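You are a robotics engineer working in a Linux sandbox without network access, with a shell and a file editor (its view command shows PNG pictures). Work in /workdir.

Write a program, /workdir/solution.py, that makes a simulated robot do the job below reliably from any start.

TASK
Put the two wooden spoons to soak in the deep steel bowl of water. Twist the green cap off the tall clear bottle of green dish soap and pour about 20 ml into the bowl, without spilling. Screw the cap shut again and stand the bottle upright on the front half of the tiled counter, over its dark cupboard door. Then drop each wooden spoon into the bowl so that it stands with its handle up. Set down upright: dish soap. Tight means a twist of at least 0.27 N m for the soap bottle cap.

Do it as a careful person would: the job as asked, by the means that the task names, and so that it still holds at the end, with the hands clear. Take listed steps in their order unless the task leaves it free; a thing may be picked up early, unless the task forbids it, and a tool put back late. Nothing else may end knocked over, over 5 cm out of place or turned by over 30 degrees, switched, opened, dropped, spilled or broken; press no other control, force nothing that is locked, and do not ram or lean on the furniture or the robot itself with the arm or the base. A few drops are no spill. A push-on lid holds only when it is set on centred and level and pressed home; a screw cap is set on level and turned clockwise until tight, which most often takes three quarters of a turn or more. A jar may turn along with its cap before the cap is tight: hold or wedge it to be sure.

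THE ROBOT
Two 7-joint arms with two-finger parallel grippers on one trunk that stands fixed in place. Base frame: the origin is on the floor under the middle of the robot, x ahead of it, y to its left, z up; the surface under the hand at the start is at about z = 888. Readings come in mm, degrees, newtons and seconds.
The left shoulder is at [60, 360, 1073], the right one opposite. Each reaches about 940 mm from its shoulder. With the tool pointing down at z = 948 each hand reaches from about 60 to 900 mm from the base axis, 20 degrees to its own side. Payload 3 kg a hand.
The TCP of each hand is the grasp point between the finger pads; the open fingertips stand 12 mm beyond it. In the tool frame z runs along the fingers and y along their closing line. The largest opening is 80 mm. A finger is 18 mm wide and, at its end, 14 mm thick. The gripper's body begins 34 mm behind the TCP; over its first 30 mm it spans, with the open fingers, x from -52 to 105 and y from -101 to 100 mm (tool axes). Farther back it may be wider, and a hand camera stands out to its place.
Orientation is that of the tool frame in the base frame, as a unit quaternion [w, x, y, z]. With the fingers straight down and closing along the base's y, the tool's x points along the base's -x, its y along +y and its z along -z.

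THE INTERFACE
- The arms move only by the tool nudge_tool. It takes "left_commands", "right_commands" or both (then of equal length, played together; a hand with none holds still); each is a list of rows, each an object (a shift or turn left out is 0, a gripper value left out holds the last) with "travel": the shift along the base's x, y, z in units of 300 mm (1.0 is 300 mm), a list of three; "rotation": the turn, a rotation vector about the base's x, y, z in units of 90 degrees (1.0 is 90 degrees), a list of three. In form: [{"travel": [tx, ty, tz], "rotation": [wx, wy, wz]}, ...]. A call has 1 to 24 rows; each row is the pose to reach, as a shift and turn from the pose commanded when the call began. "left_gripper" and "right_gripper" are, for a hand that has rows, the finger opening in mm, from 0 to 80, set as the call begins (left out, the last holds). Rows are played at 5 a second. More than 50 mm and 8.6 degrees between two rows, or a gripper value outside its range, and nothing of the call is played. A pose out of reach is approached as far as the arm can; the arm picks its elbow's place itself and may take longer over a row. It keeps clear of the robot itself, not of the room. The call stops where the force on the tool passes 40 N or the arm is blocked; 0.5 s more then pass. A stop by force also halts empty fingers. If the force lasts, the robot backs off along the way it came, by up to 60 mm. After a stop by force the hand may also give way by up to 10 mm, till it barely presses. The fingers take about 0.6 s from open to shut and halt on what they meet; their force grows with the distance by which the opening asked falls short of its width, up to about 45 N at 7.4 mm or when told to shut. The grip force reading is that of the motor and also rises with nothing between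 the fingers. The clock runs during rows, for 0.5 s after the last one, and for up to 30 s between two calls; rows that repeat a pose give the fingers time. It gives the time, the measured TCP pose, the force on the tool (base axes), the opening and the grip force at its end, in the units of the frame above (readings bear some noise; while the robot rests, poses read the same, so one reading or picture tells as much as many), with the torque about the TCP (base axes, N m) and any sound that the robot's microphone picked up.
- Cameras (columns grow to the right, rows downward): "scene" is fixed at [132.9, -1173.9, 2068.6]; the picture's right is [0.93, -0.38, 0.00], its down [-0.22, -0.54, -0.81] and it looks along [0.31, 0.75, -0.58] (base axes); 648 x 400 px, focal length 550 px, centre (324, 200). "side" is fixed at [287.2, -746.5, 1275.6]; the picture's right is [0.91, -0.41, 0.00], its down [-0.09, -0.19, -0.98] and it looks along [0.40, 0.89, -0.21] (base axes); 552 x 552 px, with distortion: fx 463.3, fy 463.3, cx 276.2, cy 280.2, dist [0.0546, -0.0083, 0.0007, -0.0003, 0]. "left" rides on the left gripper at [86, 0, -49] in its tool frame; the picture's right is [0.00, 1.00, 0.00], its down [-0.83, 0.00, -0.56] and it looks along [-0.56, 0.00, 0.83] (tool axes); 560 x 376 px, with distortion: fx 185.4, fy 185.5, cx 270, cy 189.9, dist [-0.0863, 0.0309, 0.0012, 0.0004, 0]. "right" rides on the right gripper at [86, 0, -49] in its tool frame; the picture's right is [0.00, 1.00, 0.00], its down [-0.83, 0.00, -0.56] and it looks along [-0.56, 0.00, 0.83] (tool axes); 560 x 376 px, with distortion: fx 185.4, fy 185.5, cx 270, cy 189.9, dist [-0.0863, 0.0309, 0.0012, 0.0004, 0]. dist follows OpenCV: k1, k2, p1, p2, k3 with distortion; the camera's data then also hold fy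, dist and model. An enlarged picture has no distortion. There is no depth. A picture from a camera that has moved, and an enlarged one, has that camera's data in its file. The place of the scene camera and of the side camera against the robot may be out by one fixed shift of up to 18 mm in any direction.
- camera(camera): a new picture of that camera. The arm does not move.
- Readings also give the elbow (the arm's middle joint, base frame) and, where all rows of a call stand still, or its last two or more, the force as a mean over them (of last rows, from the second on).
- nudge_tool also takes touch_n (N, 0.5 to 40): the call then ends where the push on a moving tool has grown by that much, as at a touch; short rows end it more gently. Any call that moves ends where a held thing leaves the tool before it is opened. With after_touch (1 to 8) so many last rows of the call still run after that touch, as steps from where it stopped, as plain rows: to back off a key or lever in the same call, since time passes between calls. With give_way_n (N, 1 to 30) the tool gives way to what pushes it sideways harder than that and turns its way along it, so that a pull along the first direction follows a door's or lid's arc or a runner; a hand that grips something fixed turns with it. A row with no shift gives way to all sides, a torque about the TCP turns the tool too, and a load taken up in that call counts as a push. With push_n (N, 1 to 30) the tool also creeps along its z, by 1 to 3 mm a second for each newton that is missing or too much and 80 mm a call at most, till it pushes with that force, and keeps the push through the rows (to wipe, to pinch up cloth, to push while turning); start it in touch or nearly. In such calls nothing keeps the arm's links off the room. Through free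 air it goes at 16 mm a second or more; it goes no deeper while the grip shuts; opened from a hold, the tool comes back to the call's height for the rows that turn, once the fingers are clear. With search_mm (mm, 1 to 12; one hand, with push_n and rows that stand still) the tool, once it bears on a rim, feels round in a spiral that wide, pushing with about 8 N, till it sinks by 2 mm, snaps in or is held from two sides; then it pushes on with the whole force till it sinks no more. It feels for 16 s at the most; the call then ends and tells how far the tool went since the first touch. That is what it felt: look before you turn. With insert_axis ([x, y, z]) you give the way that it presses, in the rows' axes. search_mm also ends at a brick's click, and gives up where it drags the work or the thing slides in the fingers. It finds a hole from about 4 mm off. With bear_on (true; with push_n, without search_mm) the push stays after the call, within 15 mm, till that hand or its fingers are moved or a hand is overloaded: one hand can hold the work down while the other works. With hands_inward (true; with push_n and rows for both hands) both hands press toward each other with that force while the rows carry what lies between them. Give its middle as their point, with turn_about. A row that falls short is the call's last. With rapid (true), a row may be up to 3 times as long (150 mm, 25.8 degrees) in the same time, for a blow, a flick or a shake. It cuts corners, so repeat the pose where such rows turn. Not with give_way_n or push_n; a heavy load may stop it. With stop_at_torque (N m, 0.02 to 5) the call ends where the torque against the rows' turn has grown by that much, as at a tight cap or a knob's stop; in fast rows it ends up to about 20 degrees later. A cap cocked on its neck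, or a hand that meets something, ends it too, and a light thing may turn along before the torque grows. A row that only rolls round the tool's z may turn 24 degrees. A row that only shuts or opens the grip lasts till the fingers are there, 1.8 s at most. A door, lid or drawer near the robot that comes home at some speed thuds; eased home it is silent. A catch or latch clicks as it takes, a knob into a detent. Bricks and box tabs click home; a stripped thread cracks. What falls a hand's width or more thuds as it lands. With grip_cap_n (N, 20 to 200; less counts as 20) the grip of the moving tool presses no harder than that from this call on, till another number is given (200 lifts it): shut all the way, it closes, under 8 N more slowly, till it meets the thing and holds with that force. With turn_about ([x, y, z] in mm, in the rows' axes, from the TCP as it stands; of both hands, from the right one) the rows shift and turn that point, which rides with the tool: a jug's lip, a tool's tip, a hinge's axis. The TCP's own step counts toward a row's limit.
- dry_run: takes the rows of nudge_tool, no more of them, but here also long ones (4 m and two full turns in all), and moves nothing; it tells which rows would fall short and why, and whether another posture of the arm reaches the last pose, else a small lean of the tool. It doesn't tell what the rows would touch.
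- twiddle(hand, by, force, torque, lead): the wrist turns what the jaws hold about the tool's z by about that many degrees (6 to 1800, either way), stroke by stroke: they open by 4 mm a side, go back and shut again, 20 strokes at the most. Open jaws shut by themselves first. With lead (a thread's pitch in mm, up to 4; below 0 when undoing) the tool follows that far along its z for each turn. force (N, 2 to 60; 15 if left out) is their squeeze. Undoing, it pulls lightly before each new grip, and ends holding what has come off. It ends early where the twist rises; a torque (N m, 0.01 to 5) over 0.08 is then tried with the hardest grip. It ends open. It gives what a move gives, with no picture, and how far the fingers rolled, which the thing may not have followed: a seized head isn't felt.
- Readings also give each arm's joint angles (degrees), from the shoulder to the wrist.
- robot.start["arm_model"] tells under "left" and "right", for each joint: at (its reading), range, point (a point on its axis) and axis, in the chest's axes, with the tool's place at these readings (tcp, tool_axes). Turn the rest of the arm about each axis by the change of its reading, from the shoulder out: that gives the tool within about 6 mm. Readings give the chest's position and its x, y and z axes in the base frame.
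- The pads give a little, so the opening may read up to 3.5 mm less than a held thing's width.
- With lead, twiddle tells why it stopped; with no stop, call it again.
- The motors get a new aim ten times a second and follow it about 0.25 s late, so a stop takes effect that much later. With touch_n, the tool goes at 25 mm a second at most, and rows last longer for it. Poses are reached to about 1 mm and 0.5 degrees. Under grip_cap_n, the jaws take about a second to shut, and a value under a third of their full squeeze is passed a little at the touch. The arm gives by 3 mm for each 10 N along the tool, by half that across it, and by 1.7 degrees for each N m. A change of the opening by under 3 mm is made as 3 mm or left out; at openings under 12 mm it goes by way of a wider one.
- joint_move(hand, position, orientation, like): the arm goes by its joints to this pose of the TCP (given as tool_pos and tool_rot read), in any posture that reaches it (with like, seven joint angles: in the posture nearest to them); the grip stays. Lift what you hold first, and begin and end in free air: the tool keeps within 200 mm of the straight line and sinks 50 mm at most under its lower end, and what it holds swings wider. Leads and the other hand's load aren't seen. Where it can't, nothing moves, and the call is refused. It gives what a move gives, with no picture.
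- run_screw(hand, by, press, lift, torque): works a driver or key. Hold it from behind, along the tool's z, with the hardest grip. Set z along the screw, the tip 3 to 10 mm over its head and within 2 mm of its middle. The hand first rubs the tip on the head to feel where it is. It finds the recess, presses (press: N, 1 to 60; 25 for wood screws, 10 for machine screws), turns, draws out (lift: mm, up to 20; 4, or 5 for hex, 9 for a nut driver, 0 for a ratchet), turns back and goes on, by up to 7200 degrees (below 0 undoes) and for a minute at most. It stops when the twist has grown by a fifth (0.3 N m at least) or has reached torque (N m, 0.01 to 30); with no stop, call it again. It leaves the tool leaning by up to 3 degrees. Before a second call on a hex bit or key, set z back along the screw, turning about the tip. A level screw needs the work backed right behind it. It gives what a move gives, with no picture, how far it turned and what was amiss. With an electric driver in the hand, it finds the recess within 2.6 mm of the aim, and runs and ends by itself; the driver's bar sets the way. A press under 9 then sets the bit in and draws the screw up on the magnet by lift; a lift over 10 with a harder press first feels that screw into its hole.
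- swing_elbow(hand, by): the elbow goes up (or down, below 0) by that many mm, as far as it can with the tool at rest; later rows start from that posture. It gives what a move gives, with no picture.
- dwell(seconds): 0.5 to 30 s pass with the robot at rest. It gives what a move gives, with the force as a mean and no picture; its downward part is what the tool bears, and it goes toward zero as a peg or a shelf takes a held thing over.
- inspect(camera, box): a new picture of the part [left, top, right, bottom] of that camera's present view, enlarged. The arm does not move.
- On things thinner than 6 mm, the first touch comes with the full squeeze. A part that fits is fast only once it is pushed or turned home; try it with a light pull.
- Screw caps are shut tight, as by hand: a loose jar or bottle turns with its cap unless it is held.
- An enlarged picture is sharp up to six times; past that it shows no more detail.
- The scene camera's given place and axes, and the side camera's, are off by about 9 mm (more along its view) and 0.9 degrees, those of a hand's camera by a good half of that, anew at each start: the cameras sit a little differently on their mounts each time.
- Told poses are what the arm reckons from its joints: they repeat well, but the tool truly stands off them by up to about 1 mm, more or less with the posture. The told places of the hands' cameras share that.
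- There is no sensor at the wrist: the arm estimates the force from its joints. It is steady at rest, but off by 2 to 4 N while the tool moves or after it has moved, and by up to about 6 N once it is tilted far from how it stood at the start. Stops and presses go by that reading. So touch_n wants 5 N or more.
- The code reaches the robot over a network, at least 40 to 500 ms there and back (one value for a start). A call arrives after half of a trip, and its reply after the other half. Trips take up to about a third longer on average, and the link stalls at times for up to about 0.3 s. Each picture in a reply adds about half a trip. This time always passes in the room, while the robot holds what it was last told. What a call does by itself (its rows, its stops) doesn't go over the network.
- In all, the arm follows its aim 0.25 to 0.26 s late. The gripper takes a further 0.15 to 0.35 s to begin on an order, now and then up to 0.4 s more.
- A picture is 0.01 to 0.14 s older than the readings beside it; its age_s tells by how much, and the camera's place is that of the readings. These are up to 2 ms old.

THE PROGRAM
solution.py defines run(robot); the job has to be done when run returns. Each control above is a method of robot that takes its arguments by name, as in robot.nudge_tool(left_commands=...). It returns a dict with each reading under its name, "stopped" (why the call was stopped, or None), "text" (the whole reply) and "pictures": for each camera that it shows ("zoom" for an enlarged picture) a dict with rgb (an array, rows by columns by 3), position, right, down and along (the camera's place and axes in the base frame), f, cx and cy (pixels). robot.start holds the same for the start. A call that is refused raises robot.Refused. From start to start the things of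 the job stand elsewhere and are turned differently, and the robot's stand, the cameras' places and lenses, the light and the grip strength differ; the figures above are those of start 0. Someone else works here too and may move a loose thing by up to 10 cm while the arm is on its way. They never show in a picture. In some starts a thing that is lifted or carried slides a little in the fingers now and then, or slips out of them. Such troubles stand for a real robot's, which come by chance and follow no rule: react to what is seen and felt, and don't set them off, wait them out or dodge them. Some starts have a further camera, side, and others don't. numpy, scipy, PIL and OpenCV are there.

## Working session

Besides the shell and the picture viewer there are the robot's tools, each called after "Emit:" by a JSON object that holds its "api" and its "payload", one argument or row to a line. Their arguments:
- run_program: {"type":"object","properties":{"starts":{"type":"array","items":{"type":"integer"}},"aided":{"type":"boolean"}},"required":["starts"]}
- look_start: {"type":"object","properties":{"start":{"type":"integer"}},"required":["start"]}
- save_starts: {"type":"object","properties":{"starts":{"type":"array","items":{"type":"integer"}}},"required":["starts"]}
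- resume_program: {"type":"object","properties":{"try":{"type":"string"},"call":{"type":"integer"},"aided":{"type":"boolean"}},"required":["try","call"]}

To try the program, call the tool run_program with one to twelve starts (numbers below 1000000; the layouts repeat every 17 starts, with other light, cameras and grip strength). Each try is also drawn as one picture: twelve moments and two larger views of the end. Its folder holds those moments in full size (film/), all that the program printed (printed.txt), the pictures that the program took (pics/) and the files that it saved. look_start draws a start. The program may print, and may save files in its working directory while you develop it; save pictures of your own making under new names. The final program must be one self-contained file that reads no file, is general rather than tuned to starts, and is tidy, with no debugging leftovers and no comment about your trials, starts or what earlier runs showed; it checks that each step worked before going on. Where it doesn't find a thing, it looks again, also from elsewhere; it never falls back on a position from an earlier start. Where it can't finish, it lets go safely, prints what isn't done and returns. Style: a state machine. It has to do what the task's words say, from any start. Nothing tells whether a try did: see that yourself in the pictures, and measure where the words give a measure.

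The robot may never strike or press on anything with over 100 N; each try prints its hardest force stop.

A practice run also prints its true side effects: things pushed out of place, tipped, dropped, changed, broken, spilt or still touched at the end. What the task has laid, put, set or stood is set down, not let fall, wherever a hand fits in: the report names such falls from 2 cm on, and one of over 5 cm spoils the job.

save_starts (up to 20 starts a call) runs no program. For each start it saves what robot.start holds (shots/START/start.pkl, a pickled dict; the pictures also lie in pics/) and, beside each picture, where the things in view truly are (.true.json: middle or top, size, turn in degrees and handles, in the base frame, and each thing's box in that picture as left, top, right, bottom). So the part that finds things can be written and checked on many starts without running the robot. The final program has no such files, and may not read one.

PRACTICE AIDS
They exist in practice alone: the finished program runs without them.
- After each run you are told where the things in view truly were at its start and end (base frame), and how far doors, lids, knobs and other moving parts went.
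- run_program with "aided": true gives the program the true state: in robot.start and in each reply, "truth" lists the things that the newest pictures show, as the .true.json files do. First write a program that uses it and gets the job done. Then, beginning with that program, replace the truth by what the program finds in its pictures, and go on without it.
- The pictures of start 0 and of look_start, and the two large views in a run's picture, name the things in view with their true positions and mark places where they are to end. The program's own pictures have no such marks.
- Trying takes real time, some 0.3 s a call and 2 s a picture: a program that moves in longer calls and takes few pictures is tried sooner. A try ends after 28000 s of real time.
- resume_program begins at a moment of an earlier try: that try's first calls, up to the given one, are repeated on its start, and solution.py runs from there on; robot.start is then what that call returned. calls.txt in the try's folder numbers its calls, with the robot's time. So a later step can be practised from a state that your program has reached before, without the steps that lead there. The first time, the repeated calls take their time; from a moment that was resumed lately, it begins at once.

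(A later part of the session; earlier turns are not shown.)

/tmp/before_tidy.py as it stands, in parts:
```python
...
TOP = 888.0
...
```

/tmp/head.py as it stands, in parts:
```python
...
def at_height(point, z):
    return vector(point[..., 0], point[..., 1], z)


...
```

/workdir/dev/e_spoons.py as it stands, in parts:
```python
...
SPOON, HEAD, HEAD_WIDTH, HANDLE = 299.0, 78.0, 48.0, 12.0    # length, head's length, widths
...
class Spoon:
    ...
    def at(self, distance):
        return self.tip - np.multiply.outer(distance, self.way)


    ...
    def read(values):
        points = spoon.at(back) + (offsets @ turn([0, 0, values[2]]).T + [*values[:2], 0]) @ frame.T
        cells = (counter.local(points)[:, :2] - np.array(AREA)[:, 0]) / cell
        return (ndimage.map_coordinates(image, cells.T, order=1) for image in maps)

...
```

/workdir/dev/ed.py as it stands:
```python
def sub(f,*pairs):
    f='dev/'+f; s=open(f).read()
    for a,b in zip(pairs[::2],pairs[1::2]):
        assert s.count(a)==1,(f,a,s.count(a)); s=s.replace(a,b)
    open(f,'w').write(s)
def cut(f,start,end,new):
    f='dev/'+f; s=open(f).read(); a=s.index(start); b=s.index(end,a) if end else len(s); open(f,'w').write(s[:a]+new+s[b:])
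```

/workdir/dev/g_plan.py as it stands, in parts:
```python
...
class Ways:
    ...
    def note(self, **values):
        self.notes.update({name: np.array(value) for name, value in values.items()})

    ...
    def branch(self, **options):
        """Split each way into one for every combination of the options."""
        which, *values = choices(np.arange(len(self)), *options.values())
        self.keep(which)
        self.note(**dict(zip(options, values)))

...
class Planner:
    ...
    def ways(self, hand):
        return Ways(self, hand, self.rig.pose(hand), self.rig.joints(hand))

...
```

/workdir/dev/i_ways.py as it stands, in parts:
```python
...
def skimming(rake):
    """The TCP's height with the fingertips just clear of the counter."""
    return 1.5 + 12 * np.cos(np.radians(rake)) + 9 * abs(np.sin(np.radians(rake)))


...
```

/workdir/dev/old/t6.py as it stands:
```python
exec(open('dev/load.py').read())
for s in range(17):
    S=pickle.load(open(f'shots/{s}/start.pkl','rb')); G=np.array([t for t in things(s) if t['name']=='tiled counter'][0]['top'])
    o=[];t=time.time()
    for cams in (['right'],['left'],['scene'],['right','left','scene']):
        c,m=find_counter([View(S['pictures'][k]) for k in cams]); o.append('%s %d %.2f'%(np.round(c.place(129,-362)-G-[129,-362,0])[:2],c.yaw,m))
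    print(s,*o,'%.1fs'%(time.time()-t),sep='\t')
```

```bash
cd /workdir && ls && wc -l dev/[a-z]_*.py && cat build.sh && cat dev/i_ways.py
```

```text
build.sh
dev
lg.sh
log.txt
mont.py
pics
resume.sh
runs
shots
solution.py
start0
truth.py
v
  102 dev/a_base.py
   75 dev/b_rig.py
  107 dev/c_view.py
   57 dev/d_room.py
  125 dev/e_spoons.py
  237 dev/f_things.py
  198 dev/g_plan.py
  117 dev/h_ways.py
  180 dev/i_ways.py
  550 dev/j_job.py
 1748 total
cd /workdir; if [ "$1" = final ]; then cat dev/[a-z]_*.py > solution.py; else cat dev/[a-z]_*.py dev/dbg.py $1 > solution.py; fi; python3 -c "import ast;ast.parse(open('solution.py').read())"; wc -l solution.py


# ---------------------------------------------------------------- the ways with a spoon

HOVER = 110.0                        # a spoon is looked at from this far over its grip
DROP = 16.0                          # it is let go this high over the bowl's bottom,
DODGE = (30.0, 64.0)                 # and this much farther from the handle of one that stands there, and higher
BALANCE = 135.0                      # its middle of mass lies this far behind its tip
HANDY = np.array([450.0, -250.0])    # where the right hand has the most ways of taking it
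OPEN_COUNTER = (-40.0, -120.0)       # in the counter's frame


def skimming(rake):
    """The TCP's height with the fingertips just clear of the counter."""
    return 1.5 + 12 * np.cos(np.radians(rake)) + 9 * abs(np.sin(np.radians(rake)))


def spoon_balls(tip, way):
    """Balls that lie within a spoon, from its tip and direction."""
    distances, radii = np.array([22.0, 55, 100, 140, 180, 220, 260, 292]), [8, 8, 0, 0, 0, 0, 0, 0]
    centres = tip[..., None, :] - distances[:, None] * way[..., None, :]
    return vector(*np.moveaxis(centres, -1, 0), radii)


def spoon_pose(ways, tip, way):
    """The poses in which the spoon, held as noted in the ways, has this tip and direction."""
    yaw = azimuth_of(way) + 90 * (1 - ways["flip"])
    pitch = np.degrees(np.arcsin(way[..., 2] / norm(way)))
    return carrying(ways["tip"], tip, yaw, ways["flip"] * (ways["rake"] + pitch))


def aim_at(ways, name, poses):
    """Note the poses under name, once for each way round to their yaw."""
    ways.note(**{name: poses})
    ways.turn_to(ways[name][:, 3])
    ways.note(**{name: pose_at(ways[name][:, :3], ways["yaw"], ways[name][:, 4])})


def grip_ways(planner, hand, spoon, backs, rakes):
    """A hand takes a spoon by the handle: back from the tip, raked toward the head, its camera to either end."""
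    ways = planner.ways(hand)
    ways.branch(back=backs, flip=(1, -1), rake=rakes)
    ways.keep(ways["flip"] * ways["rake"] < 16)
    cos, sin, flip = np.cos(np.radians(ways["rake"])), np.sin(np.radians(ways["rake"])), ways["flip"]
    way = vector(-flip * cos, 0, sin)
    over = skimming(ways["rake"]) - HANDLE / 2
    tip = over[:, None] * vector(flip * sin, 0, cos) + ways["back"][:, None] * way
    ways.note(tip=tip, load=spoon_balls(tip, way), kind=np.arange(len(ways)))
    x, y, _ = planner.counter.local(spoon.at(ways["back"])).T
    ways.note(merit=np.where(inside(x, y, SINK, -15), 0.3, 1.0))    # the sink's raised edge catches the fingertips
    route(ways, moved(spoon_pose(ways, spoon.tip, spoon.way), HOVER * UP))
    ways.best_of_each("kind")
    ways.go("grip", moved(ways["pose"], -HOVER * UP))
    return ways


def soak_ways(planner, hand, spoon, bowl, standing, choosy):
    """A spoon is taken near the end of its handle and goes head first into the bowl, to lean on the rim.

    It stands steeper, and stays so, on the high side of a tilted bowl, and should not lean toward the taps:
    choosy allows no other side. It touches nothing while it is held, as a light push rocks the bowl.
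    """
    ways = grip_ways(planner, hand, spoon, (205, 230, 250, 270), (-15, 0, 12, 22))
    ways.go("lifted", moved(ways["pose"], 60 * UP))
    ways.go("raised", moved(ways["pose"], 130 * UP))
    ways.branch(side=np.arange(0, 360, 15), gap=(20, 50))
    if choosy:
        rise, leaning = heading(ways["side"]) @ bowl.axes[2], leaning_spoon(bowl, ways["side"], -45)
        room = prism_distance(planner.counter.local(spoon_balls(leaning.tip, leaning.way)[..., :3]), FURNITURE)
        ways.keep((rise >= 0.4 * rise.max(initial=0) - 0.02) & (room.min(1) > 18))
    out = heading(ways["side"]) @ bowl.axes.T
    tip, rim = bowl.bottom - 12 * out + DROP * UP, bowl.centre + (RIM_RADIUS - ways["gap"][:, None]) * out
    crowding = 0.0
    for name, radius, wanted in (("standing spoons", 90, 50), ("flat spoons", 150, 170)):
        room = prism_distance(planner.counter.local(bowl.centre + radius * out), planner.things[name])
        crowding += np.clip(1 - room / wanted, 0, 1)
    ways.note(flaw=crowding / 2 + 2 * (0.15 - out[:, 2]) + ways["gap"] / 120)
    dodge = sum((DODGE[0] * heading(azimuth_of(other.way)) + DODGE[1] * UP for other in standing), np.zeros(3))
    aim_at(ways, "soak", moved(spoon_pose(ways, tip, tip - rim), dodge))
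    ways.go("above", moved(ways["soak"], (BOWL_DEPTH + 50 - dodge[2]) * UP), load="load")
    ways.go("soak", ways["soak"], load="load", spare=("basin", "bowl", "standing spoons"))
    ways.go("clear", moved(ways["soak"], -70 * axes_of(ways["soak"])[..., 2]))
    ways.note(worth=-ways["flaw"] - abs(ways["rake"]) / 100 - ways["back"] / 250)
    ways.rank(ways["worth"], 1)
    return ways


def lying_places(planner, tried):
    """Tips and directions with which a spoon would lie flat on free counter, unlike those tried."""
    counter = planner.counter
    x, y, yaw = choices((-95, -40, 20, 80), (-70, -115, -160, -240, -330), np.arange(0, 360, 30))
    ways = heading(yaw + counter.yaw)
    tips = counter.place(x, y, HANDLE / 2) + ways * SPOON / 2
    local = counter.local(spoon_balls(tips, ways)[..., :3])
    free = (inside(local[..., 0], local[..., 1], TILES, 8) & ~inside(local[..., 0], local[..., 1], SINK, -15)).all(1)
    free &= prism_distance(local, np.concatenate(list(planner.things.values()))).min(1) > 45
    for spoon in tried:
        free &= norm(tips - spoon.tip) + norm(tips - SPOON * ways - spoon.at(SPOON)) > 110
    return tips[free], ways[free]


def shift_ways(planner, hand, spoon, bowl, standing, tried):
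    """A spoon is taken anywhere along its handle and laid nearer: carried if the grip is firm, else drawn along."""
    ways = grip_ways(planner, hand, spoon, (100, 135, 180, 230, 270), (-45, -30, -15, 0, 15, 30, 45))
    ways.note(lift=np.where(abs(ways["back"] - BALANCE) * (abs(ways["rake"]) - 15) < 1100, 55, 8))
    ways.note(ease=ways["lift"] / 200 - abs(ways["rake"]) / 150 - abs(ways["back"] - BALANCE) / 700)
    ways.rank(ways["ease"], 14)
    ways.go("lifted", moved(ways["pose"], ways["lift"][:, None] * UP))
    ways.branch(draw=(0, 120, 240))
    inward = spoon.way * np.sign(spoon.way @ (planner.counter.place(*OPEN_COUNTER) - spoon.at(SPOON / 2)))
    ways.go("drawn", moved(ways["pose"], np.outer(ways["draw"], inward)), load="load")
    tips, directions = lying_places(planner, tried)
    ways.branch(index=np.arange(len(tips)))
    aim_at(ways, "put", spoon_pose(ways, tips[ways["index"]], directions[ways["index"]]))
    ways.go("brought", moved(ways["put"], ways["lift"][:, None] * UP), load="load")
    ways.go("put", ways["put"])
    ways.go("clear", moved(ways["put"], 90 * UP))
    handles = (tips - 230 * directions)[ways["index"], :2]
    ways.note(worth=ways["ease"] + 2 * np.minimum(ways["merit"], 0.5) - norm(handles - HANDY) / 300
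              - abs(ways["put"][:, 3] - ways["grip"][:, 3]) / 600)
    ways.rank(ways["worth"], len(ways))
    ways.best_of_each("index")
    for i, index in enumerate(ways["index"][:8]):    # the best place from which it goes into the bowl with ease
        then = soak_ways(planner, "right", Spoon(tips[index], directions[index]), bowl, standing, True)
        if len(then) and then["merit"][0] > 0.5:
            ways["worth"][i] += 1
            break
    ways.rank(ways["worth"], 1)
    return ways


def nudge_ways(planner, hand, spoon):
    """The shut fingers go behind a spoon's handle and draw it sideways, toward open counter."""
    ways, push = planner.ways(hand), np.cross(UP, spoon.way)
    push *= np.sign(push @ (planner.counter.place(*OPEN_COUNTER) - spoon.at(SPOON / 2)))
    ways.branch(back=(110, 150, 180, 205, 230, 255, 280), flip=(1, -1), rake=(0, 12, 22, 40, 50),
                twist=(-40, -25, -12, 0, 12, 25))
    ways.note(kind=np.arange(len(ways)))
    point = at_height(spoon.at(ways["back"]) - 24 * push, TOP + 1 + skimming(ways["rake"]))
    yaw = azimuth_of(push) + 90 * (1 + ways["flip"]) + ways["twist"]
    route(ways, pose_at(point + HOVER * UP, yaw, ways["flip"] * ways["rake"]))
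    ways.best_of_each("kind")
    ways.go("grip", moved(ways["pose"], -HOVER * UP))
    ways.go("drawn", moved(ways["pose"], 100 * push))
    ways.go("clear", moved(ways["pose"], 90 * UP))
    ways.note(worth=ways["back"] / 400 - abs(ways["twist"]) / 200)
    ways.rank(ways["worth"], 1)
    return ways


def plan_step(planner, bowl, spoon, others, standing, tried):
    """The best way to get on with a spoon, with the state that takes it, the hand and the spoon; or None."""
    planner.put_spoons("flat spoons", others)
    planner.put_spoons("standing spoons", standing)
    for state, least, find in (
            ("soak_spoon", 0.25, lambda hand: soak_ways(planner, hand, spoon, bowl, standing, len(tried) < 3)),
            ("shift_spoon", 0.0, lambda hand: shift_ways(planner, hand, spoon, bowl, standing, [spoon, *tried])),
            ("soak_spoon", 0.0, lambda hand: soak_ways(planner, hand, spoon, bowl, standing, False)),
            ("nudge_spoon", 0.0, lambda hand: nudge_ways(planner, hand, spoon))):
        steps = [dict(ways.first(), state=state, hand=ways.hand, spoon=spoon) for ways in map(find, HANDS)
                 if len(ways) and ways["merit"][0] > least]
        if steps:
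            return max(steps, key=lambda step: step["merit"] + step["worth"])
    return None


def plan_spoons(planner, bowl, spoons, standing, tried):
    """The next step: with the nearer spoon, unless its handle, standing in the bowl, would bar the way to the other."""
    near, *others = sorted(spoons, key=lambda spoon: spoon.at(SPOON / 2)[0])
    step = plan_step(planner, bowl, near, others, standing, tried)
    if others and (step is None or step["state"] == "soak_spoon"):
        later = step and plan_step(planner, bowl, others[0], [], [leaning_spoon(bowl, step["side"], -30)], tried)
        prospect = later["merit"] if later and later["state"] != "nudge_spoon" else -1
        if prospect < 0.2:
            first = plan_step(planner, bowl, others[0], [near], standing, tried)
            if first and first["merit"] > prospect + 0.1:
                step = first
    if step is None:
        raise Trouble("no hand can get at a spoon")
    return step
```

```bash
cd /workdir && cat dev/t6.py; echo ------; cat dev/t5.py; echo -----; cat /tmp/p18.py
```

```text
exec(open('dev/fake.py').read())
rng=np.random.default_rng(int(sys.argv[1]))
for n in list(range(17)):
    C,rig,P,bowl,spoons,B=scene(n); P.put_spoons('flat spoons',spoons); foot,az=plan_work(P,bowl,spoons)
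    P.put("bottle", (foot + 215 * UP, 215, 40), (foot + 280 * UP, 70, 22)); P.put_spoons('flat spoons',[])
    for o in HANDS: rig.reach(o,pose_at([min(330,C.origin[0]-130), 400 if o == "left" else -450, 1300]))
    near,far=sorted(spoons,key=lambda s:s.at(150)[0])
    for rep in range(2):
        P.put_spoons('flat spoons',[]); P.put_spoons('standing spoons',[])
        for _ in range(200):
            s=Spoon(far.tip+heading(rng.uniform(0,360))*rng.uniform(40,100),far.way); l=C.local(spoon_balls(s.tip,s.way)[:,:3])
            if (inside(l[:,0],l[:,1],TILES,10)&~inside(l[:,0],l[:,1],SINK,10)).all() and prism_distance(l,np.concatenate(list(P.things.values()))).min()>20: break
        else: continue
        left=[s]; tried=[]; standing=[leaning_spoon(bowl,rng.choice([45,60,75,105]),-35)]; line=''
        for k in range(6):
            if not left: break
            try: w=plan_spoons(P,bowl,left,standing,tried); state,sp,h=w['state'],w['spoon'],w['hand']
            except Trouble as e: line+=' FAIL'; break
            line+=f" {state[:3]}-{h[0]}{w['merit']:.2f}"; left=[]
            if state=='shift_spoon':
                tried.append(sp); tip=w['put'][:3]+axes_of(w['put'])@w['tip']; left=[Spoon(tip,heading(w['put'][3]-90*(1-w['flip'])))]
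            elif state=='nudge_spoon':
                c=sp.at(w['back'])+(w['drawn']-w['grip'])[:3]*0.85; d=sp.at(50)-c; d/=norm(d); left=[Spoon(sp.at(50)+50*d,d)]
        print(f'L{n}',C.local(s.at(150))[:2].round(),round(azimuth_of(s.way)),'st',round(azimuth_of(-standing[0].way)),line,'LEFT' if left else '',flush=True)
------
exec(open('dev/fake.py').read())
for n in map(int,sys.argv[1:]) if len(sys.argv)>1 else range(17):
    C,rig,P,bowl,spoons,B=scene(n); P.put_spoons('flat spoons',spoons); foot,az=plan_work(P,bowl,spoons)
    P.put("bottle", (foot + 215 * UP, 215, 40), (foot + 280 * UP, 70, 22))
    for o in HANDS: rig.reach(o,pose_at([min(330,C.origin[0]-130), 400 if o == "left" else -450, 1300]))
    line=f'L{n} G{C.origin[:2]} foot{C.local(foot)[:2]}'; tried=[]; standing=[]; t=time.time()
    for k in range(7):
        if not spoons: break
        try: w=plan_spoons(P,bowl,spoons,standing,tried); state,sp,h=w['state'],w['spoon'],w['hand']
        except Trouble as e: line+='\n   FAIL'; break
        spoons=[s for s in spoons if s is not sp]
        line+=f"\n   {state[:5]} {h[0]} {C.local(sp.at(149.5))[:2].round()} {azimuth_of(sp.way):.0f} m{w['merit']:.2f} d{w['back']} f{w['flip']} r{w['rake']}"
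        if state=='soak_spoon':
            line+=f" s{w['side']} g{w['gap']}"; standing.append(leaning_spoon(bowl,w['side'],-30)); tried=[]
        elif state=='shift_spoon':
            tried.append(sp); tip=w['put'][:3]+axes_of(w['put'])@w['tip']; spoons.append(Spoon(tip,heading(w['put'][3]-90*(1-w['flip'])))); line+=f" lift{w['lift']} draw{w['draw']}"
        else:
            c=sp.at(w['back'])+(w['drawn']-w['grip'])[:3]*0.85; d=sp.at(50)-c; d/=norm(d); spoons.append(Spoon(sp.at(50)+50*d,d))
    print(line,' %.0fs'%(time.time()-t),flush=True)
-----
exec(open('dev/fake.py').read())
def nw(planner,hand,spoon,sign):
    ways, push = planner.ways(hand), np.cross(UP, spoon.way)
    push *= sign*np.sign(push @ (planner.counter.place(*OPEN_COUNTER) - spoon.at(SPOON / 2)))
    ways.branch(back=(39,110, 150, 180, 205, 230, 255, 280), flip=(1, -1), rake=(0, 12, 22, 40, 50), twist=(-90,-65,-40, -25, -12, 0, 12, 25,40,65,90))
    ways.note(kind=np.arange(len(ways)))
    point = at_height(spoon.at(ways["back"]) - np.where(ways['back']<HEAD,44,24)[:,None] * push, TOP + 1 + skimming(ways["rake"]))
    yaw = azimuth_of(push) + 90 * (1 + ways["flip"]) + ways["twist"]
    route(ways, pose_at(point + HOVER * UP, yaw, ways["flip"] * ways["rake"]))
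    ways.best_of_each("kind")
    ways.go("grip", moved(ways["pose"], -HOVER * UP)); ways.go("drawn", moved(ways["pose"], 100 * push)); ways.go("clear", moved(ways["pose"], 90 * UP))
    ways.rank(0,len(ways)); ways.best_of_each('back')
    return [(*[int(ways[k][i]) for k in ('back','flip','rake','twist')],round(float(ways['merit'][i]),2)) for i in range(len(ways))]
for n,x,y,az,side in ((2,244,-41,175,45),(2,216,-166,175,105),(11,198,-180,179,75)):
    C,rig,P,bowl,spoons,B=scene(n); P.put_spoons('flat spoons',spoons); foot,_=plan_work(P,bowl,spoons)
    P.put("bottle", (foot + 215 * UP, 215, 40), (foot + 280 * UP, 70, 22)); P.put_spoons('flat spoons',[])
    for o in HANDS: rig.reach(o,pose_at([min(330,C.origin[0]-130), 400 if o == "left" else -450, 1300]))
    s=Spoon(C.place(x,y,6)+149.5*heading(az),heading(az)); P.put_spoons('standing spoons',[leaning_spoon(bowl,side,-35)]); print(n,x,y)
    for h in HANDS:
        g=grip_ways(P,h,s,(100,135,180,230,270),(-55,-45,-30,-15,0,15,30,45,55)); print('  grip',h,[(int(g['back'][i]),int(g['flip'][i]),int(g['rake'][i]),round(float(g['merit'][i]),2)) for i in range(len(g))][:6])
        for sg in (1,): print('  ',h,sg,nw(P,h,s,sg))
```

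```bash
cd /workdir && sed -n 1,290p dev/j_job.py
```

```text
# ---------------------------------------------------------------- the job

DOSE, SHORTFALL = 20.0, 2.5          # the soap to pour, and by how much it may fall short
PORTION = 15.0                       # the most in one dip: if the bottle slips in the fingers then, more runs out
CAP_WIDTH, WAIST_WIDTH, PITCH = 30.4, 38.6, 3.3
CAP_YAW = -45.0                      # the left hand's yaw over the bottle
OVER_CAP = np.array([(0, 0, 75), (0, 0, 50), (-30, 0, 55), (-60, 0, 55)], float)    # where it hovers, if in reach
GOAL = ((-95.0, 95.0), (-105.0, 125.0))    # where the bottle's axis stands well over the cupboard door
DIP, KEPT = 110.0, 19.0              # the bottle's tilt in a dip, and the soap that stays in it at that tilt
FLOW, LAG = 0.128, 0.4               # the rest decays by this for each row that the dip is held, less so many rows
VIEWPOINTS = np.array([(0, 0, 0), (0, 55, -15), (-35, -45, 25), (-55, 25, 0)], float)    # shifts for a new look

# After trouble in a state: the state that tries again, and the one that follows when patience has run out.
PATIENCE = 6
REMEDIES = {
    "get_bearings": ("get_bearings", "report"),
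    "survey": ("survey", "park_hands"),
    "place_bottle": ("free_hands", "free_hands"),
    "hold_bottle": ("free_hands", "free_hands"),
    "open_bottle": ("open_bottle", "free_hands"),
    "gauge_soap": ("gauge_soap", "close_bottle"),
    "pour": ("bring_back", "bring_back"),
    "bring_back": ("bring_back", "free_hands"),
    "close_bottle": ("open_bottle", "free_hands"),
    "stand_bottle": ("free_hands", "free_hands"),
    "choose_spoon": ("survey", "park_hands"),
    "soak_spoon": ("free_hands", "free_hands"),
    "shift_spoon": ("free_hands", "free_hands"),
    "nudge_spoon": ("free_hands", "free_hands"),
    "free_hands": ("free_hands", "report"),
    "park_hands": ("report", "report"),
}


class Job:
    """Each state is a method that returns the name of the next one, or raises Trouble."""

    def __init__(self, robot):
        self.start, self.rig = robot.start, Rig(robot)
        self.eyes = Eyes(self.rig)
        self.troubles, self.given_up = dict.fromkeys(REMEDIES, 0), False
        self.counter = self.planner = self.bowl = self.foot = None
        self.work = self.hold = self.label = self.seat = self.ahead = self.gauge = self.step = None
        self.way_back = {}    # for a hand that holds something: poses that lead to where it can set it down
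        self.full = self.left = self.expected = None
        self.dips, self.steeper, self.shut = 0, 0.0, True
        self.spoons, self.standing, self.tried = [], [], []
        self.steps = self.dropped = 0

    def work_through(self, state):
        while state:
            try:
                state = getattr(self, state)()
            except (Trouble, self.rig.robot.Refused) as trouble:
                print(f"{state.replace('_', ' ')}: {trouble}")
                self.troubles[state] += 1
                worn_out = self.troubles[state] > PATIENCE
                self.given_up |= worn_out
                state = REMEDIES[state][worn_out]

    def poured(self):
        return self.full - self.left if self.dips else 0.0

    def dosed(self):
        return self.poured() > DOSE - SHORTFALL

    def bottle_stands(self):
        return self.foot is not None and inside(*self.counter.local(self.foot)[:2], GOAL)

    # ------------------------------------------------------------ moving and looking about

    def travel(self, hand, *poses, ignore=()):
        """Go to the first of the poses that has a free way. A hand that is hemmed in steps up and aside first."""
        for aside, rise in (((0,), (0,)), ((-70, 0, 70), (30, 70))):
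            for pose in poses:
                ways = self.planner.ways(hand)
                ways.branch(x=aside, y=aside, z=rise)
                ways.go("aside", moved(ways["pose"], vector(ways["x"], ways["y"], ways["z"])), ignore=ignore)
                route(ways, pose, ignore=ignore)
                if len(ways):
                    way = ways.first()
                    return self.rig.reach(hand, way["aside"], way["up"], way["over"], way["end"])
        raise Trouble(f"no free way for the {hand} hand")

    def lower_first(self):
        return sorted(HANDS, key=lambda hand: self.rig.pose(hand)[2])

    def park(self):
        x = min(330, self.counter.origin[0] - 130)
        for hand in self.lower_first():
            self.travel(hand, pose_at([x, 400 if hand == "left" else -450, 1300]))

    def viewpoint(self):
        """A shift that differs after each trouble."""
        return VIEWPOINTS[sum(self.troubles.values()) % len(VIEWPOINTS)]

    def lookout(self, hand, lean=0.0):
        return pose_at(self.counter.place(-60, -90 if hand == "left" else -400, 350) + self.viewpoint(), lean=lean)

    def look_over(self, hand, *areas):
        """Enlarged pictures of parts of the counter."""
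        return [self.eyes.zoom(hand, self.counter.place(*choices(*area))) for area in areas]

    def sink_view(self):
        return self.eyes.zoom("right", corners(self.counter.place(*np.mean(SINK, 1), 70), [160, 180, 70]))

    def note_bowl(self, bowl):
        self.bowl = bowl
        self.planner.put("bowl", (bowl.centre + 15 * UP, 100, RIM_RADIUS + 5))

    def note_bottle(self, foot):
        self.foot = foot
        self.planner.put("bottle", (foot + 215 * UP, 215, 40), (foot + 280 * UP, 70, 22))

    def rest_of_way_back(self, hand):
        way = self.way_back[hand]
        return way[np.argmin(norm(np.array(way)[:, :3] - self.rig.pose(hand)[:3])):]

    def release(self, hand, width):
        """Open the fingers, a little at first if they hold something."""
        if self.way_back.pop(hand, None) and self.rig.width(hand) + 12 < width:
            self.rig.grip(hand, self.rig.width(hand) + 6)
        self.rig.grip(hand, width)

    def let_go(self, hand, width, back):
        """Open the fingers and draw them back along their length."""
        self.release(hand, width)
        self.rig.shift(hand, -back * self.rig.tool(hand)[1][:, 2], step=15)

    def get_bearings(self):
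        if self.troubles["get_bearings"]:
            self.rig.move("right", pose_at([480, -250, 1330] + 2 * self.viewpoint()))
        counter, match = find_counter(self.eyes.whole("right"))
        if match < 0.6:
            raise Trouble("the counter is not to be seen")
        self.counter, self.planner = counter, Planner(self.rig, self.start, counter)
        for hand in ("right", "left"):
            self.travel(hand, self.lookout(hand))
            if not self.eyes.calibrate(hand):
                raise Trouble(f"the {hand} camera does not show its fingers")
        counter, match = find_counter(self.eyes.whole("right"))
        if match > 0.6:
            self.counter = self.planner.counter = counter
        return "survey"

    def survey(self):
        """See where everything is now, and go on with the first step that is not done."""
        for hand in self.lower_first():
            self.travel(hand, self.lookout(hand, lean=9))    # so the fingers don't hide the counter's back
            self.rig.unwind(hand)
        views = [self.eyes.whole(hand) for hand in HANDS]
        for hand, view in zip(HANDS, views):
            view.tiles = self.eyes.tiles[hand] = tile_colour(view, self.counter)
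        foot = find_foot(views, self.counter.origin, 220)
        if foot is None:
            raise Trouble("the soap bottle is not to be seen standing")
        self.note_bottle(foot)
        view = self.sink_view()
        bowl, match = find_bowl(view, self.counter)
        if match < 0.4:
            raise Trouble("the bowl is not to be seen")
        self.note_bowl(bowl)
        views = self.look_over("left", ((-150, 130), (-260, 170)), ((100, 415), (-340, 130)))
        views += self.look_over("right", ((-150, 60), (-645, -160)), ((50, 415), (-645, -120)))
        lying, standing = find_spoons(views, self.counter, 2), find_standing(view, bowl)[:self.dropped]
        clearest = sorted(lying + standing, key=lambda spoon: spoon.match)[-2:]
        self.spoons, self.standing = ([spoon for spoon in spoons if spoon in clearest] for spoons in (lying, standing))
        self.planner.put_spoons("flat spoons", self.spoons)
        self.planner.put_spoons("standing spoons", self.standing)
        if not self.dosed():
            self.work = plan_work(self.planner, self.bowl, self.spoons)
            return "place_bottle"
        if not self.bottle_stands():
            return "stand_bottle"
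        return "choose_spoon" if len(self.standing) < 2 else "park_hands"

    # ------------------------------------------------------------ the shut bottle

    def look_at_cap(self, yaw=CAP_YAW):
        """Hover over the cap, following it if it has been moved, and note where the bottle stands."""
        for _ in range(4):
            self.travel("left", *pose_at(self.foot + CAP_GRIP * UP + OVER_CAP, yaw), ignore=("bottle",))
            view = self.eyes.zoom("left", corners(self.foot + CAP_GRIP * UP, [34, 34, 10]))
            foot, match = find_cap(view, self.foot, 20)
            if match > 0.6 and norm(foot - self.foot) < 12:
                self.note_bottle(foot)
                return view
            if match <= 0.6:
                foot, match = find_cap(self.eyes.whole("left"), self.foot, 130)
            if match < 0.25:
                break
            self.note_bottle(foot)
        raise Trouble("the cap is not to be seen")

    def look_at_bottle(self):
        """Note where the bottle stands. Returns the azimuth that its label faces away from."""
        top = self.look_at_cap()
        yaw, match = find_yaw(self.eyes.zoom("left", corners(self.foot + 10 * UP, [58, 58, 10])), self.foot)
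        if match < 0.4:
            raise Trouble("the bottle's foot is not to be seen")
        return find_front(top, self.foot, yaw)

    def cap_in_place(self):
        """Whether the left hand, where it is, sees the cap as last noted."""
        foot, match = find_cap(self.eyes.zoom("left", corners(self.foot + CAP_GRIP * UP, [34, 34, 10])), self.foot, 20)
        return match > 0.35 and norm(foot - self.foot) < 6

    def holds_cap(self):
        return "left" in self.way_back and abs(self.rig.width("left") - CAP_WIDTH) < 2.5

    def take_cap(self):
        rig, pose = self.rig, pose_at(self.foot + CAP_GRIP * UP, self.rig.pose("left")[3])
        rig.reach("left", moved(pose, 30 * UP), left_gripper=70.0, step=15)
        if not rig.move("left", pose, touch_n=8) and self.cap_in_place():
            rig.grip("left", 0)
            self.way_back["left"] = [moved(pose, 28 * UP), pose]
        if not self.holds_cap():
            self.let_go("left", 70, 70)
            raise Trouble("the fingers missed the cap")

    def carry_bottle(self, place, twist):
        """Lift the shut bottle by its cap, and set it down at a place, turned by twist."""
        rig, ways = self.rig, carry_ways(self.planner, self.foot, place, twist)
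        if not len(ways):
            raise Trouble("the left hand can't carry the bottle")
        way = ways.first()
        if abs(way["grip"][3] - rig.pose("left")[3]) > 3:
            self.look_at_cap(way["grip"][3])
        self.take_cap()
        start = rig.pose("left")
        path = np.linspace(self.foot, place, 12)
        spoons = [spoon.at(np.linspace(0, SPOON, 30)) for spoon in self.spoons]
        lift = 28 if spoons and spatial.distance.cdist(path, np.concatenate(spoons)).min() < 70 else 12
        end = pose_at(place + CAP_GRIP * UP, start[3] + twist)
        rig.reach("left", moved(start, lift * UP), step=8)
        rig.reach("left", moved(end, lift * UP), step=15, swing=7)
        rig.move("left", moved(end, -1 * UP), step=3, touch_n=6)
        self.note_bottle(place)
        self.let_go("left", 70, 70)

    def place_bottle(self):
        place, azimuth = self.work
        for _ in range(5):
            twist = wrap(azimuth - self.look_at_bottle())
            if norm(self.foot - place) < 10 and abs(twist) < 5:
                self.work = (self.foot, azimuth - twist)
                return "hold_bottle"
            self.carry_bottle(place, twist)
        raise Trouble("the bottle does not stay where it is put")

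    def grip_waist(self):
        if abs(self.rig.grip("right", 0) - WAIST_WIDTH) > 3:
            raise Trouble("the fingers missed the bottle's waist")
        self.way_back["right"] = [self.hold]

    def hold_bottle(self):
        rig, (place, azimuth) = self.rig, self.work
        ways = self.planner.ways("right")
        hold_ways(ways, place[None], [azimuth])
        if not len(ways):
            raise Trouble("the right hand can't reach the bottle")
        way = ways.first()
        self.hold, self.seat, self.ahead = way["hold"], None, None
        rig.reach("right", way["high"], right_gripper=80.0)
        for name in ("before", "hold"):
            rig.reach("right", way[name], step=20)
            if not self.cap_in_place():
                raise Trouble("the bottle has been moved")
        self.grip_waist()
        return "open_bottle"

    def stand_bottle(self):
        places = free_places(self.counter, self.spoons)[0]
        if not len(places):
            raise Trouble("there is no room for the bottle over the cupboard door")
        self.look_at_cap()
        self.carry_bottle(places[np.argmin(norm(places - self.work[0]))], 0.0)
        self.look_at_cap()
        return "survey"

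    # ------------------------------------------------------------ the open bottle

    def label_view(self):
        point, axes = self.rig.tool("right")
        return self.eyes.zoom("right", point + Label.points(8.0, 8.0).reshape(-1, 3) @ axes.T), (point, axes)

    def unscrew(self):
        """Take the gripped cap off. The first time, note where it sat and how the right hand has the label."""
```

```bash
cd /workdir && sed -n 290,560p dev/j_job.py
```

```text
        """Take the gripped cap off. The first time, note where it sat and how the right hand has the label."""
        rig, self.shut = self.rig, False
        for _ in range(3):
            if "come off" in rig.call("twiddle", hand="left", by=-720, force=45, torque=1.0, lead=-PITCH)["text"]:
                seat = rig.pose("left")
                if self.seat is None:
                    self.seat = pose_at(at_height(seat, TOP + CAP_GRIP + PITCH), seat[3])
                    self.label = Label(*self.label_view())
                if not rig.shift("left", 20 * UP, touch_n=9):
                    return
                rig.move("left", seat)
        self.let_go("left", 70, 70)
        raise Trouble("the cap does not come off")

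    def open_bottle(self):
        rig = self.rig
        if not self.holds_cap():
            self.look_at_cap()
            self.take_cap()
            self.unscrew()
        ways = gauge_ways(self.planner, *self.work, ignore=("bottle",))
        if not len(ways):
            raise Trouble("the left hand can't get to where it sees the soap")
        self.gauge = way = ways.first()
        on_counter = pose_at(at_height(way["gauge"], TOP + 12), way["yaw"])
        self.way_back["left"] = [way["above"], way["aside"], way["gauge"], on_counter]
        rig.reach("left", way["above"], way["aside"], way["gauge"], step=30)
        if not self.holds_cap():
            raise Trouble("the cap is not in the hand")
        return "close_bottle" if self.dosed() else "gauge_soap"

    def read_level(self):
        """The soap in the standing bottle and how far ahead it stands, by several looks unless one is as expected."""
        (foot, azimuth), readings = self.work, []
        for rise in (0, 20, 40):
            self.rig.reach("left", moved(self.gauge["gauge"], (rise + 15 * self.troubles["gauge_soap"]) * UP))
            self.rig.wait(1.5)
            view = self.eyes.zoom("left", corners(foot + 12 * UP, [52, 52, 22]))
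            volume, ahead, misfit = find_soap(view, foot, azimuth)
            if misfit < 1.0:
                if self.expected is not None and abs(volume - self.expected) < 2:
                    return volume, ahead
                readings.append((volume, ahead))
        if not readings:
            raise Trouble("the soap's level can't be read")
        return np.median(readings, 0)

    def gauge_soap(self):
        before, (self.left, ahead) = self.left, self.read_level()
        if self.ahead is not None:    # the neck has moved with the soap
            self.seat = moved(self.seat, (ahead - self.ahead) * heading(self.work[1]))
        self.ahead = ahead
        if not self.dips:
            self.full = self.left
        elif before - self.left < 0.3 * (before - self.expected):
            self.steeper += 3
        self.given_up |= self.dips > 6 and not self.dosed()
        return "close_bottle" if self.dosed() or self.given_up else "pour"

    def gripped(self, pose, most=20.0):
        """The right hand's pose that holds the bottle as this pose would if it had not slipped."""
        lean = pose[4] - np.clip(self.label.pivot, -most, most)
        return carrying(self.label.slide * [1, 0, 1], pose[:3], pose[3], lean)

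    def bring(self, *poses, step=30):
        """Carry the open bottle through the poses, and make up for any slip at the last."""
        for _ in range(3):
            self.rig.reach("right", *map(self.gripped, poses), step=step, swing=6)
            if abs(self.rig.width("right") - WAIST_WIDTH) > 15:
                raise Trouble("the bottle is not in the hand")
            poses, pivot = poses[-1:], self.label.pivot
            self.label.follow(*self.label_view())
            if abs(self.label.pivot - pivot) < 0.5:
                return

    def way_to_bowl(self):
        """The held bottle's way over the bowl; the left hand rises out of it if need be."""
        for least in (0.3, 0.0):
            ways = self.planner.ways("right")
            pour_ways(ways, self.bowl)
            ways.rank(-abs(ways["aim"] - 90) / 100, 1)
            if len(ways) and ways["merit"][0] > least:
                return ways.first()
            self.rig.reach("left", self.gauge["aside"])
        raise Trouble("the bottle can't be brought over the bowl")

    def pour(self):
        """Dip the bottle's mouth over the bowl, for as long as the missing soap takes to run out."""
        rig, way = self.rig, self.way_to_bowl()
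        self.way_back["right"] = [way["near"], way["away"], way["lifted"], self.hold]
        rig.reach("right", *map(self.gripped, (way["lifted"], way["away"], way["near"])), step=30, swing=6)
        bowl, match = find_bowl(self.sink_view(), self.counter)
        if match > 0.45 and norm((bowl.centre - self.bowl.centre)[:2]) > 25:
            way["lip"] = way["lip"] + at_height(bowl.centre - self.bowl.centre, 0)
            self.note_bowl(bowl)
        ready, level = pour_pose(way["lip"] + 40 * UP, way["yaw"], 80), pour_pose(way["lip"], way["yaw"], 92)
        self.bring(ready)
        play = np.clip(-self.label.pivot, 0, 2)    # a bottle that has rocked back may rock forward again
        tipped = pour_pose(way["lip"], way["yaw"], DIP + self.steeper - play)
        loose = max(self.left - KEPT, 1.0)
        decay = -np.log(max(1 - min(DOSE - self.poured(), PORTION) / loose, 0.25))
        rows = max(round(decay / FLOW + LAG), 1)
        self.expected = self.left - loose * (1 - np.exp(-FLOW * (rows - LAG)))
        self.dips += 1
        dip = [level, *[tipped] * (1 + rows), level, ready]
        rig.reach("right", *map(self.gripped, dip), step=30, swing=6.2 + self.steeper / 3)
        return "bring_back"

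    def bring_back(self):
        """Set the open bottle down where it stood, and grip it anew if it has slipped."""
        rig = self.rig
        self.bring(*self.rest_of_way_back("right")[:-1], moved(self.hold, 25 * UP))
        down = self.gripped(self.hold, 6)
        down[2] = min(down[2], self.hold[2]) - 1.5
        rig.move("right", down, touch_n=6, step=3)
        self.way_back["right"] = [self.hold]
        self.label.follow(*self.label_view())
        if abs(self.label.pivot) > 1.2 or norm(self.label.slide) > 1.8:
            rig.grip("right", 50)
            rig.reach("right", self.hold, step=3, swing=2)
            self.grip_waist()
            self.label = Label(*self.label_view())
        return "gauge_soap"

    def seat_cap(self):
        """Lower the held cap onto the neck, trying round the expected place until it sinks to its thread."""
        rig, yaw = self.rig, self.rig.pose("left")[3]
        seat = pose_at(self.seat[:3], yaw + wrap(self.seat[3] - yaw))
        rings = [1.8 * ring * heading(np.arange(0, 360, 60 / ring)) for ring in range(1, 6)]
        for shift in (np.zeros(3), *np.concatenate(rings)):
            rig.reach("left", moved(seat, shift + 16 * UP), step=15)
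            rig.move("left", moved(seat, shift - 4 * UP), touch_n=6, step=4)
            if -3 < rig.pose("left")[2] - seat[2] < 4:
                return
            rig.shift("left", (seat[2] + 16 - rig.pose("left")[2]) * UP, step=8)
        raise Trouble("the cap does not find the neck")

    def close_bottle(self):
        rig = self.rig
        rig.reach("left", self.gauge["aside"], self.gauge["above"], step=30)
        if not self.holds_cap():
            raise Trouble("the cap is not in the hand")
        self.seat_cap()
        reply = rig.call("twiddle", hand="left", by=720, force=45, torque=0.6, lead=PITCH)
        self.let_go("left", 70, 70)
        if "torque asked" not in reply["text"] or reply["fingers rolled"] < 150:
            raise Trouble("the cap did not run home")
        self.shut = True
        self.let_go("right", 80, 100)
        return "stand_bottle" if self.dosed() else "park_hands"

    # ------------------------------------------------------------ the spoons

    def choose_spoon(self):
        if not self.spoons:
            raise Trouble("a spoon is not to be seen")
        self.steps += 1
        if self.steps > 20:
            raise Trouble("the spoons don't get into the bowl")
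        self.park()
        self.step = plan_spoons(self.planner, self.bowl, self.spoons, self.standing, self.tried)
        return self.step["state"]

    def look_at_spoon(self, spoon, within):
        """The chosen spoon as the hand over it sees it; None if it is not that near its place, or lies reversed."""
        back = self.step["back"]
        view = self.eyes.zoom(self.step["hand"], corners(spoon.at(back), [115, 115, 0]))
        found = find_again(view, self.counter, spoon, back)
        least = max(0.3, find_again(view, self.counter, Spoon(spoon.at(SPOON), -spoon.way), SPOON - back).match - 0.15)
        return found if found.match > least and norm(found.at(back) - spoon.at(back)) < within else None

    def reach_spoon(self, width):
        """Hover over the chosen spoon and lower the fingers to the counter there, checking its place on the way."""
        rig, step = self.rig, self.step
        hand, spoon, back = step["hand"], step["spoon"], step["back"]
        for way in ((step["up"], step["over"]), ()):    # shadows can mislead the close look: then look from above again
            rig.reach(hand, *way, step["end"], **{hand + "_gripper": width})
            found = self.look_at_spoon(spoon, 22)
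            if not found:
                raise Trouble("the spoon is no longer where it lay")
            grip = moved(step["grip"], found.at(back) - spoon.at(back))
            grip[3] += wrap(azimuth_of(found.way) - azimuth_of(spoon.way))
            rig.reach(hand, moved(grip, 25 * UP), step=25)
            if self.look_at_spoon(found, 12):
                break
        rig.move(hand, grip, touch_n=8, step=5)
        if rig.pose(hand)[2] > grip[2] + 3:
            raise Trouble("the fingers met something above the counter")
        return grip

    def check_spoon_held(self):
        if not 8 < self.rig.width(self.step["hand"]) < 17:
            raise Trouble("the spoon is not in the fingers")

    def take_spoon(self, *names):
        """Grip the chosen spoon, and carry it through the poses of these names."""
        rig, step, hand = self.rig, self.step, self.step["hand"]
        grip = self.reach_spoon(45.0)
        rig.grip(hand, 0)
        self.check_spoon_held()
        lifted = pose_at(at_height(grip, step["lifted"][2]), *grip[3:])
        self.way_back[hand] = [*(step[name] for name in reversed(names)), lifted, grip]
        rig.reach(hand, lifted, step=12)
        self.check_spoon_held()
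        rig.reach(hand, *(step[name] for name in names), step=25, swing=7)
        self.check_spoon_held()

    def soak_spoon(self):
        rig, step, hand = self.rig, self.step, self.step["hand"]
        self.take_spoon("raised", "above")
        self.dropped += 1
        rig.reach(hand, moved(step["soak"], 30 * UP), step=15, touch_n=8)
        rig.move(hand, step["soak"], touch_n=5, step=4)
        self.tried = []
        self.let_go(hand, 50, 70)
        return "survey"

    def shift_spoon(self):
        step, hand = self.step, self.step["hand"]
        self.tried.append(step["spoon"])
        self.take_spoon("drawn", "brought")
        self.rig.move(hand, step["put"], touch_n=6, step=8)
        self.release(hand, 40)
        self.rig.reach(hand, step["clear"], step=15)
        return "survey"

    def nudge_spoon(self):
        rig, step, hand = self.rig, self.step, self.step["hand"]
        start = self.reach_spoon(0.0)
        rig.reach(hand, moved(start, (step["drawn"] - step["grip"])[:3]), step=8)
        rig.reach(hand, step["clear"])
        return "survey"

    # ------------------------------------------------------------ letting go and ending

    def free_hands(self):
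        """Set down what the hands hold, and draw them back."""
        rig = self.rig
        for hand in HANDS:
            if hand in self.way_back and rig.width(hand) > 5:
                *poses, last = self.rest_of_way_back(hand)
                rig.move(hand, *poses, step=20, swing=6)
                rig.move(hand, last, touch_n=6, step=8)
            if rig.pose(hand)[2] < TOP + 320:
                self.let_go(hand, min(rig.width(hand) + 40, 80), 90)
        return "park_hands" if self.given_up else "survey"

    def park_hands(self):
        self.park()
        return "report"

    def report(self):
        undone = [step for step, done in (
            (f"pouring {DOSE:.0f} ml of soap", self.dosed()), ("screwing the cap shut", self.shut),
            ("standing the bottle over the cupboard door", self.bottle_stands()),
            ("standing both spoons in the bowl", len(self.standing) == 2)) if not done]
        print("Not done: " + "; ".join(undone) if undone else f"Done, with {self.poured():.0f} ml of soap.")


def run(robot):
    Job(robot).work_through("get_bearings")
```

```bash
cd /workdir && cat > /tmp/e1.py <<'EOF'
exec(open('dev/ed.py').read())
sub('i_ways.py','''    """The shut fingers go behind a spoon's handle and draw it sideways, toward open counter."""''','''    """The shut fingers go behind a spoon, its handle if they can, and draw it sideways, toward open counter."""''')
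sub('i_ways.py','''    ways.branch(back=(110, 150, 180, 205, 230, 255, 280), flip=(1, -1), rake=(0, 12, 22, 40, 50),
                twist=(-40, -25, -12, 0, 12, 25))
    ways.note(kind=np.arange(len(ways)))
    point = at_height(spoon.at(ways["back"]) - 24 * push, TOP + 1 + skimming(ways["rake"]))
''','''    ways.branch(back=(39, 110, 150, 180, 205, 230, 255, 280), flip=(1, -1), rake=(0, 12, 22, 40, 50),
                twist=(-40, -25, -12, 0, 12, 25, 40))
    ways.note(kind=np.arange(len(ways)))
    beside = np.outer(np.where(ways["back"] < HEAD, 44, 24), push)
    point = at_height(spoon.at(ways["back"]) - beside, TOP + 1 + skimming(ways["rake"]))
''')
EOF
python3 /tmp/e1.py && grep -n "HEAD" dev/[a-z]_*.py | head; (timeout 500 python3 dev/t6.py 1 > /tmp/t6_1.txt 2>&1 &) ; timeout 500 python3 dev/t5.py 6; sleep 1; cat /tmp/t6_1.txt
```

```text
dev/e_spoons.py:5:SPOON, HEAD, HEAD_WIDTH, HANDLE = 299.0, 78.0, 48.0, 12.0    # length, head's length, widths
dev/e_spoons.py:46:        head = np.hypot((back - HEAD / 2) / (HEAD / 2 + margin), across / (HEAD_WIDTH / 2 + margin)) < 1
dev/e_spoons.py:47:        return head | ((back > HEAD / 2) & (back < SPOON + margin) & (abs(across) < HANDLE / 2 + margin))
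dev/e_spoons.py:56:                     for part in (back < HEAD, back >= HEAD)], np.float32)
dev/i_ways.py:139:    beside = np.outer(np.where(ways["back"] < HEAD, 44, 24), push)
L6 G[430. 150.] foot[70. 50.]
   nudge r [ 353. -195.] -77 m0.22 d205 f1 r22
   soak_ r [ -65. -356.] -79 m0.95 d270 f1 r12 s105 g20
   soak_ r [ 309. -218.] -48 m0.56 d250 f-1 r0 s60 g20  46s
L0 [140. -94.] -3 st 38  shi-l0.88 soa-r0.72 
L0 [157. -45.] -3 st 38  nud-l0.45 soa-r0.35 
L1 [ 98. -75.] -171 st 38  soa-l0.52 
```

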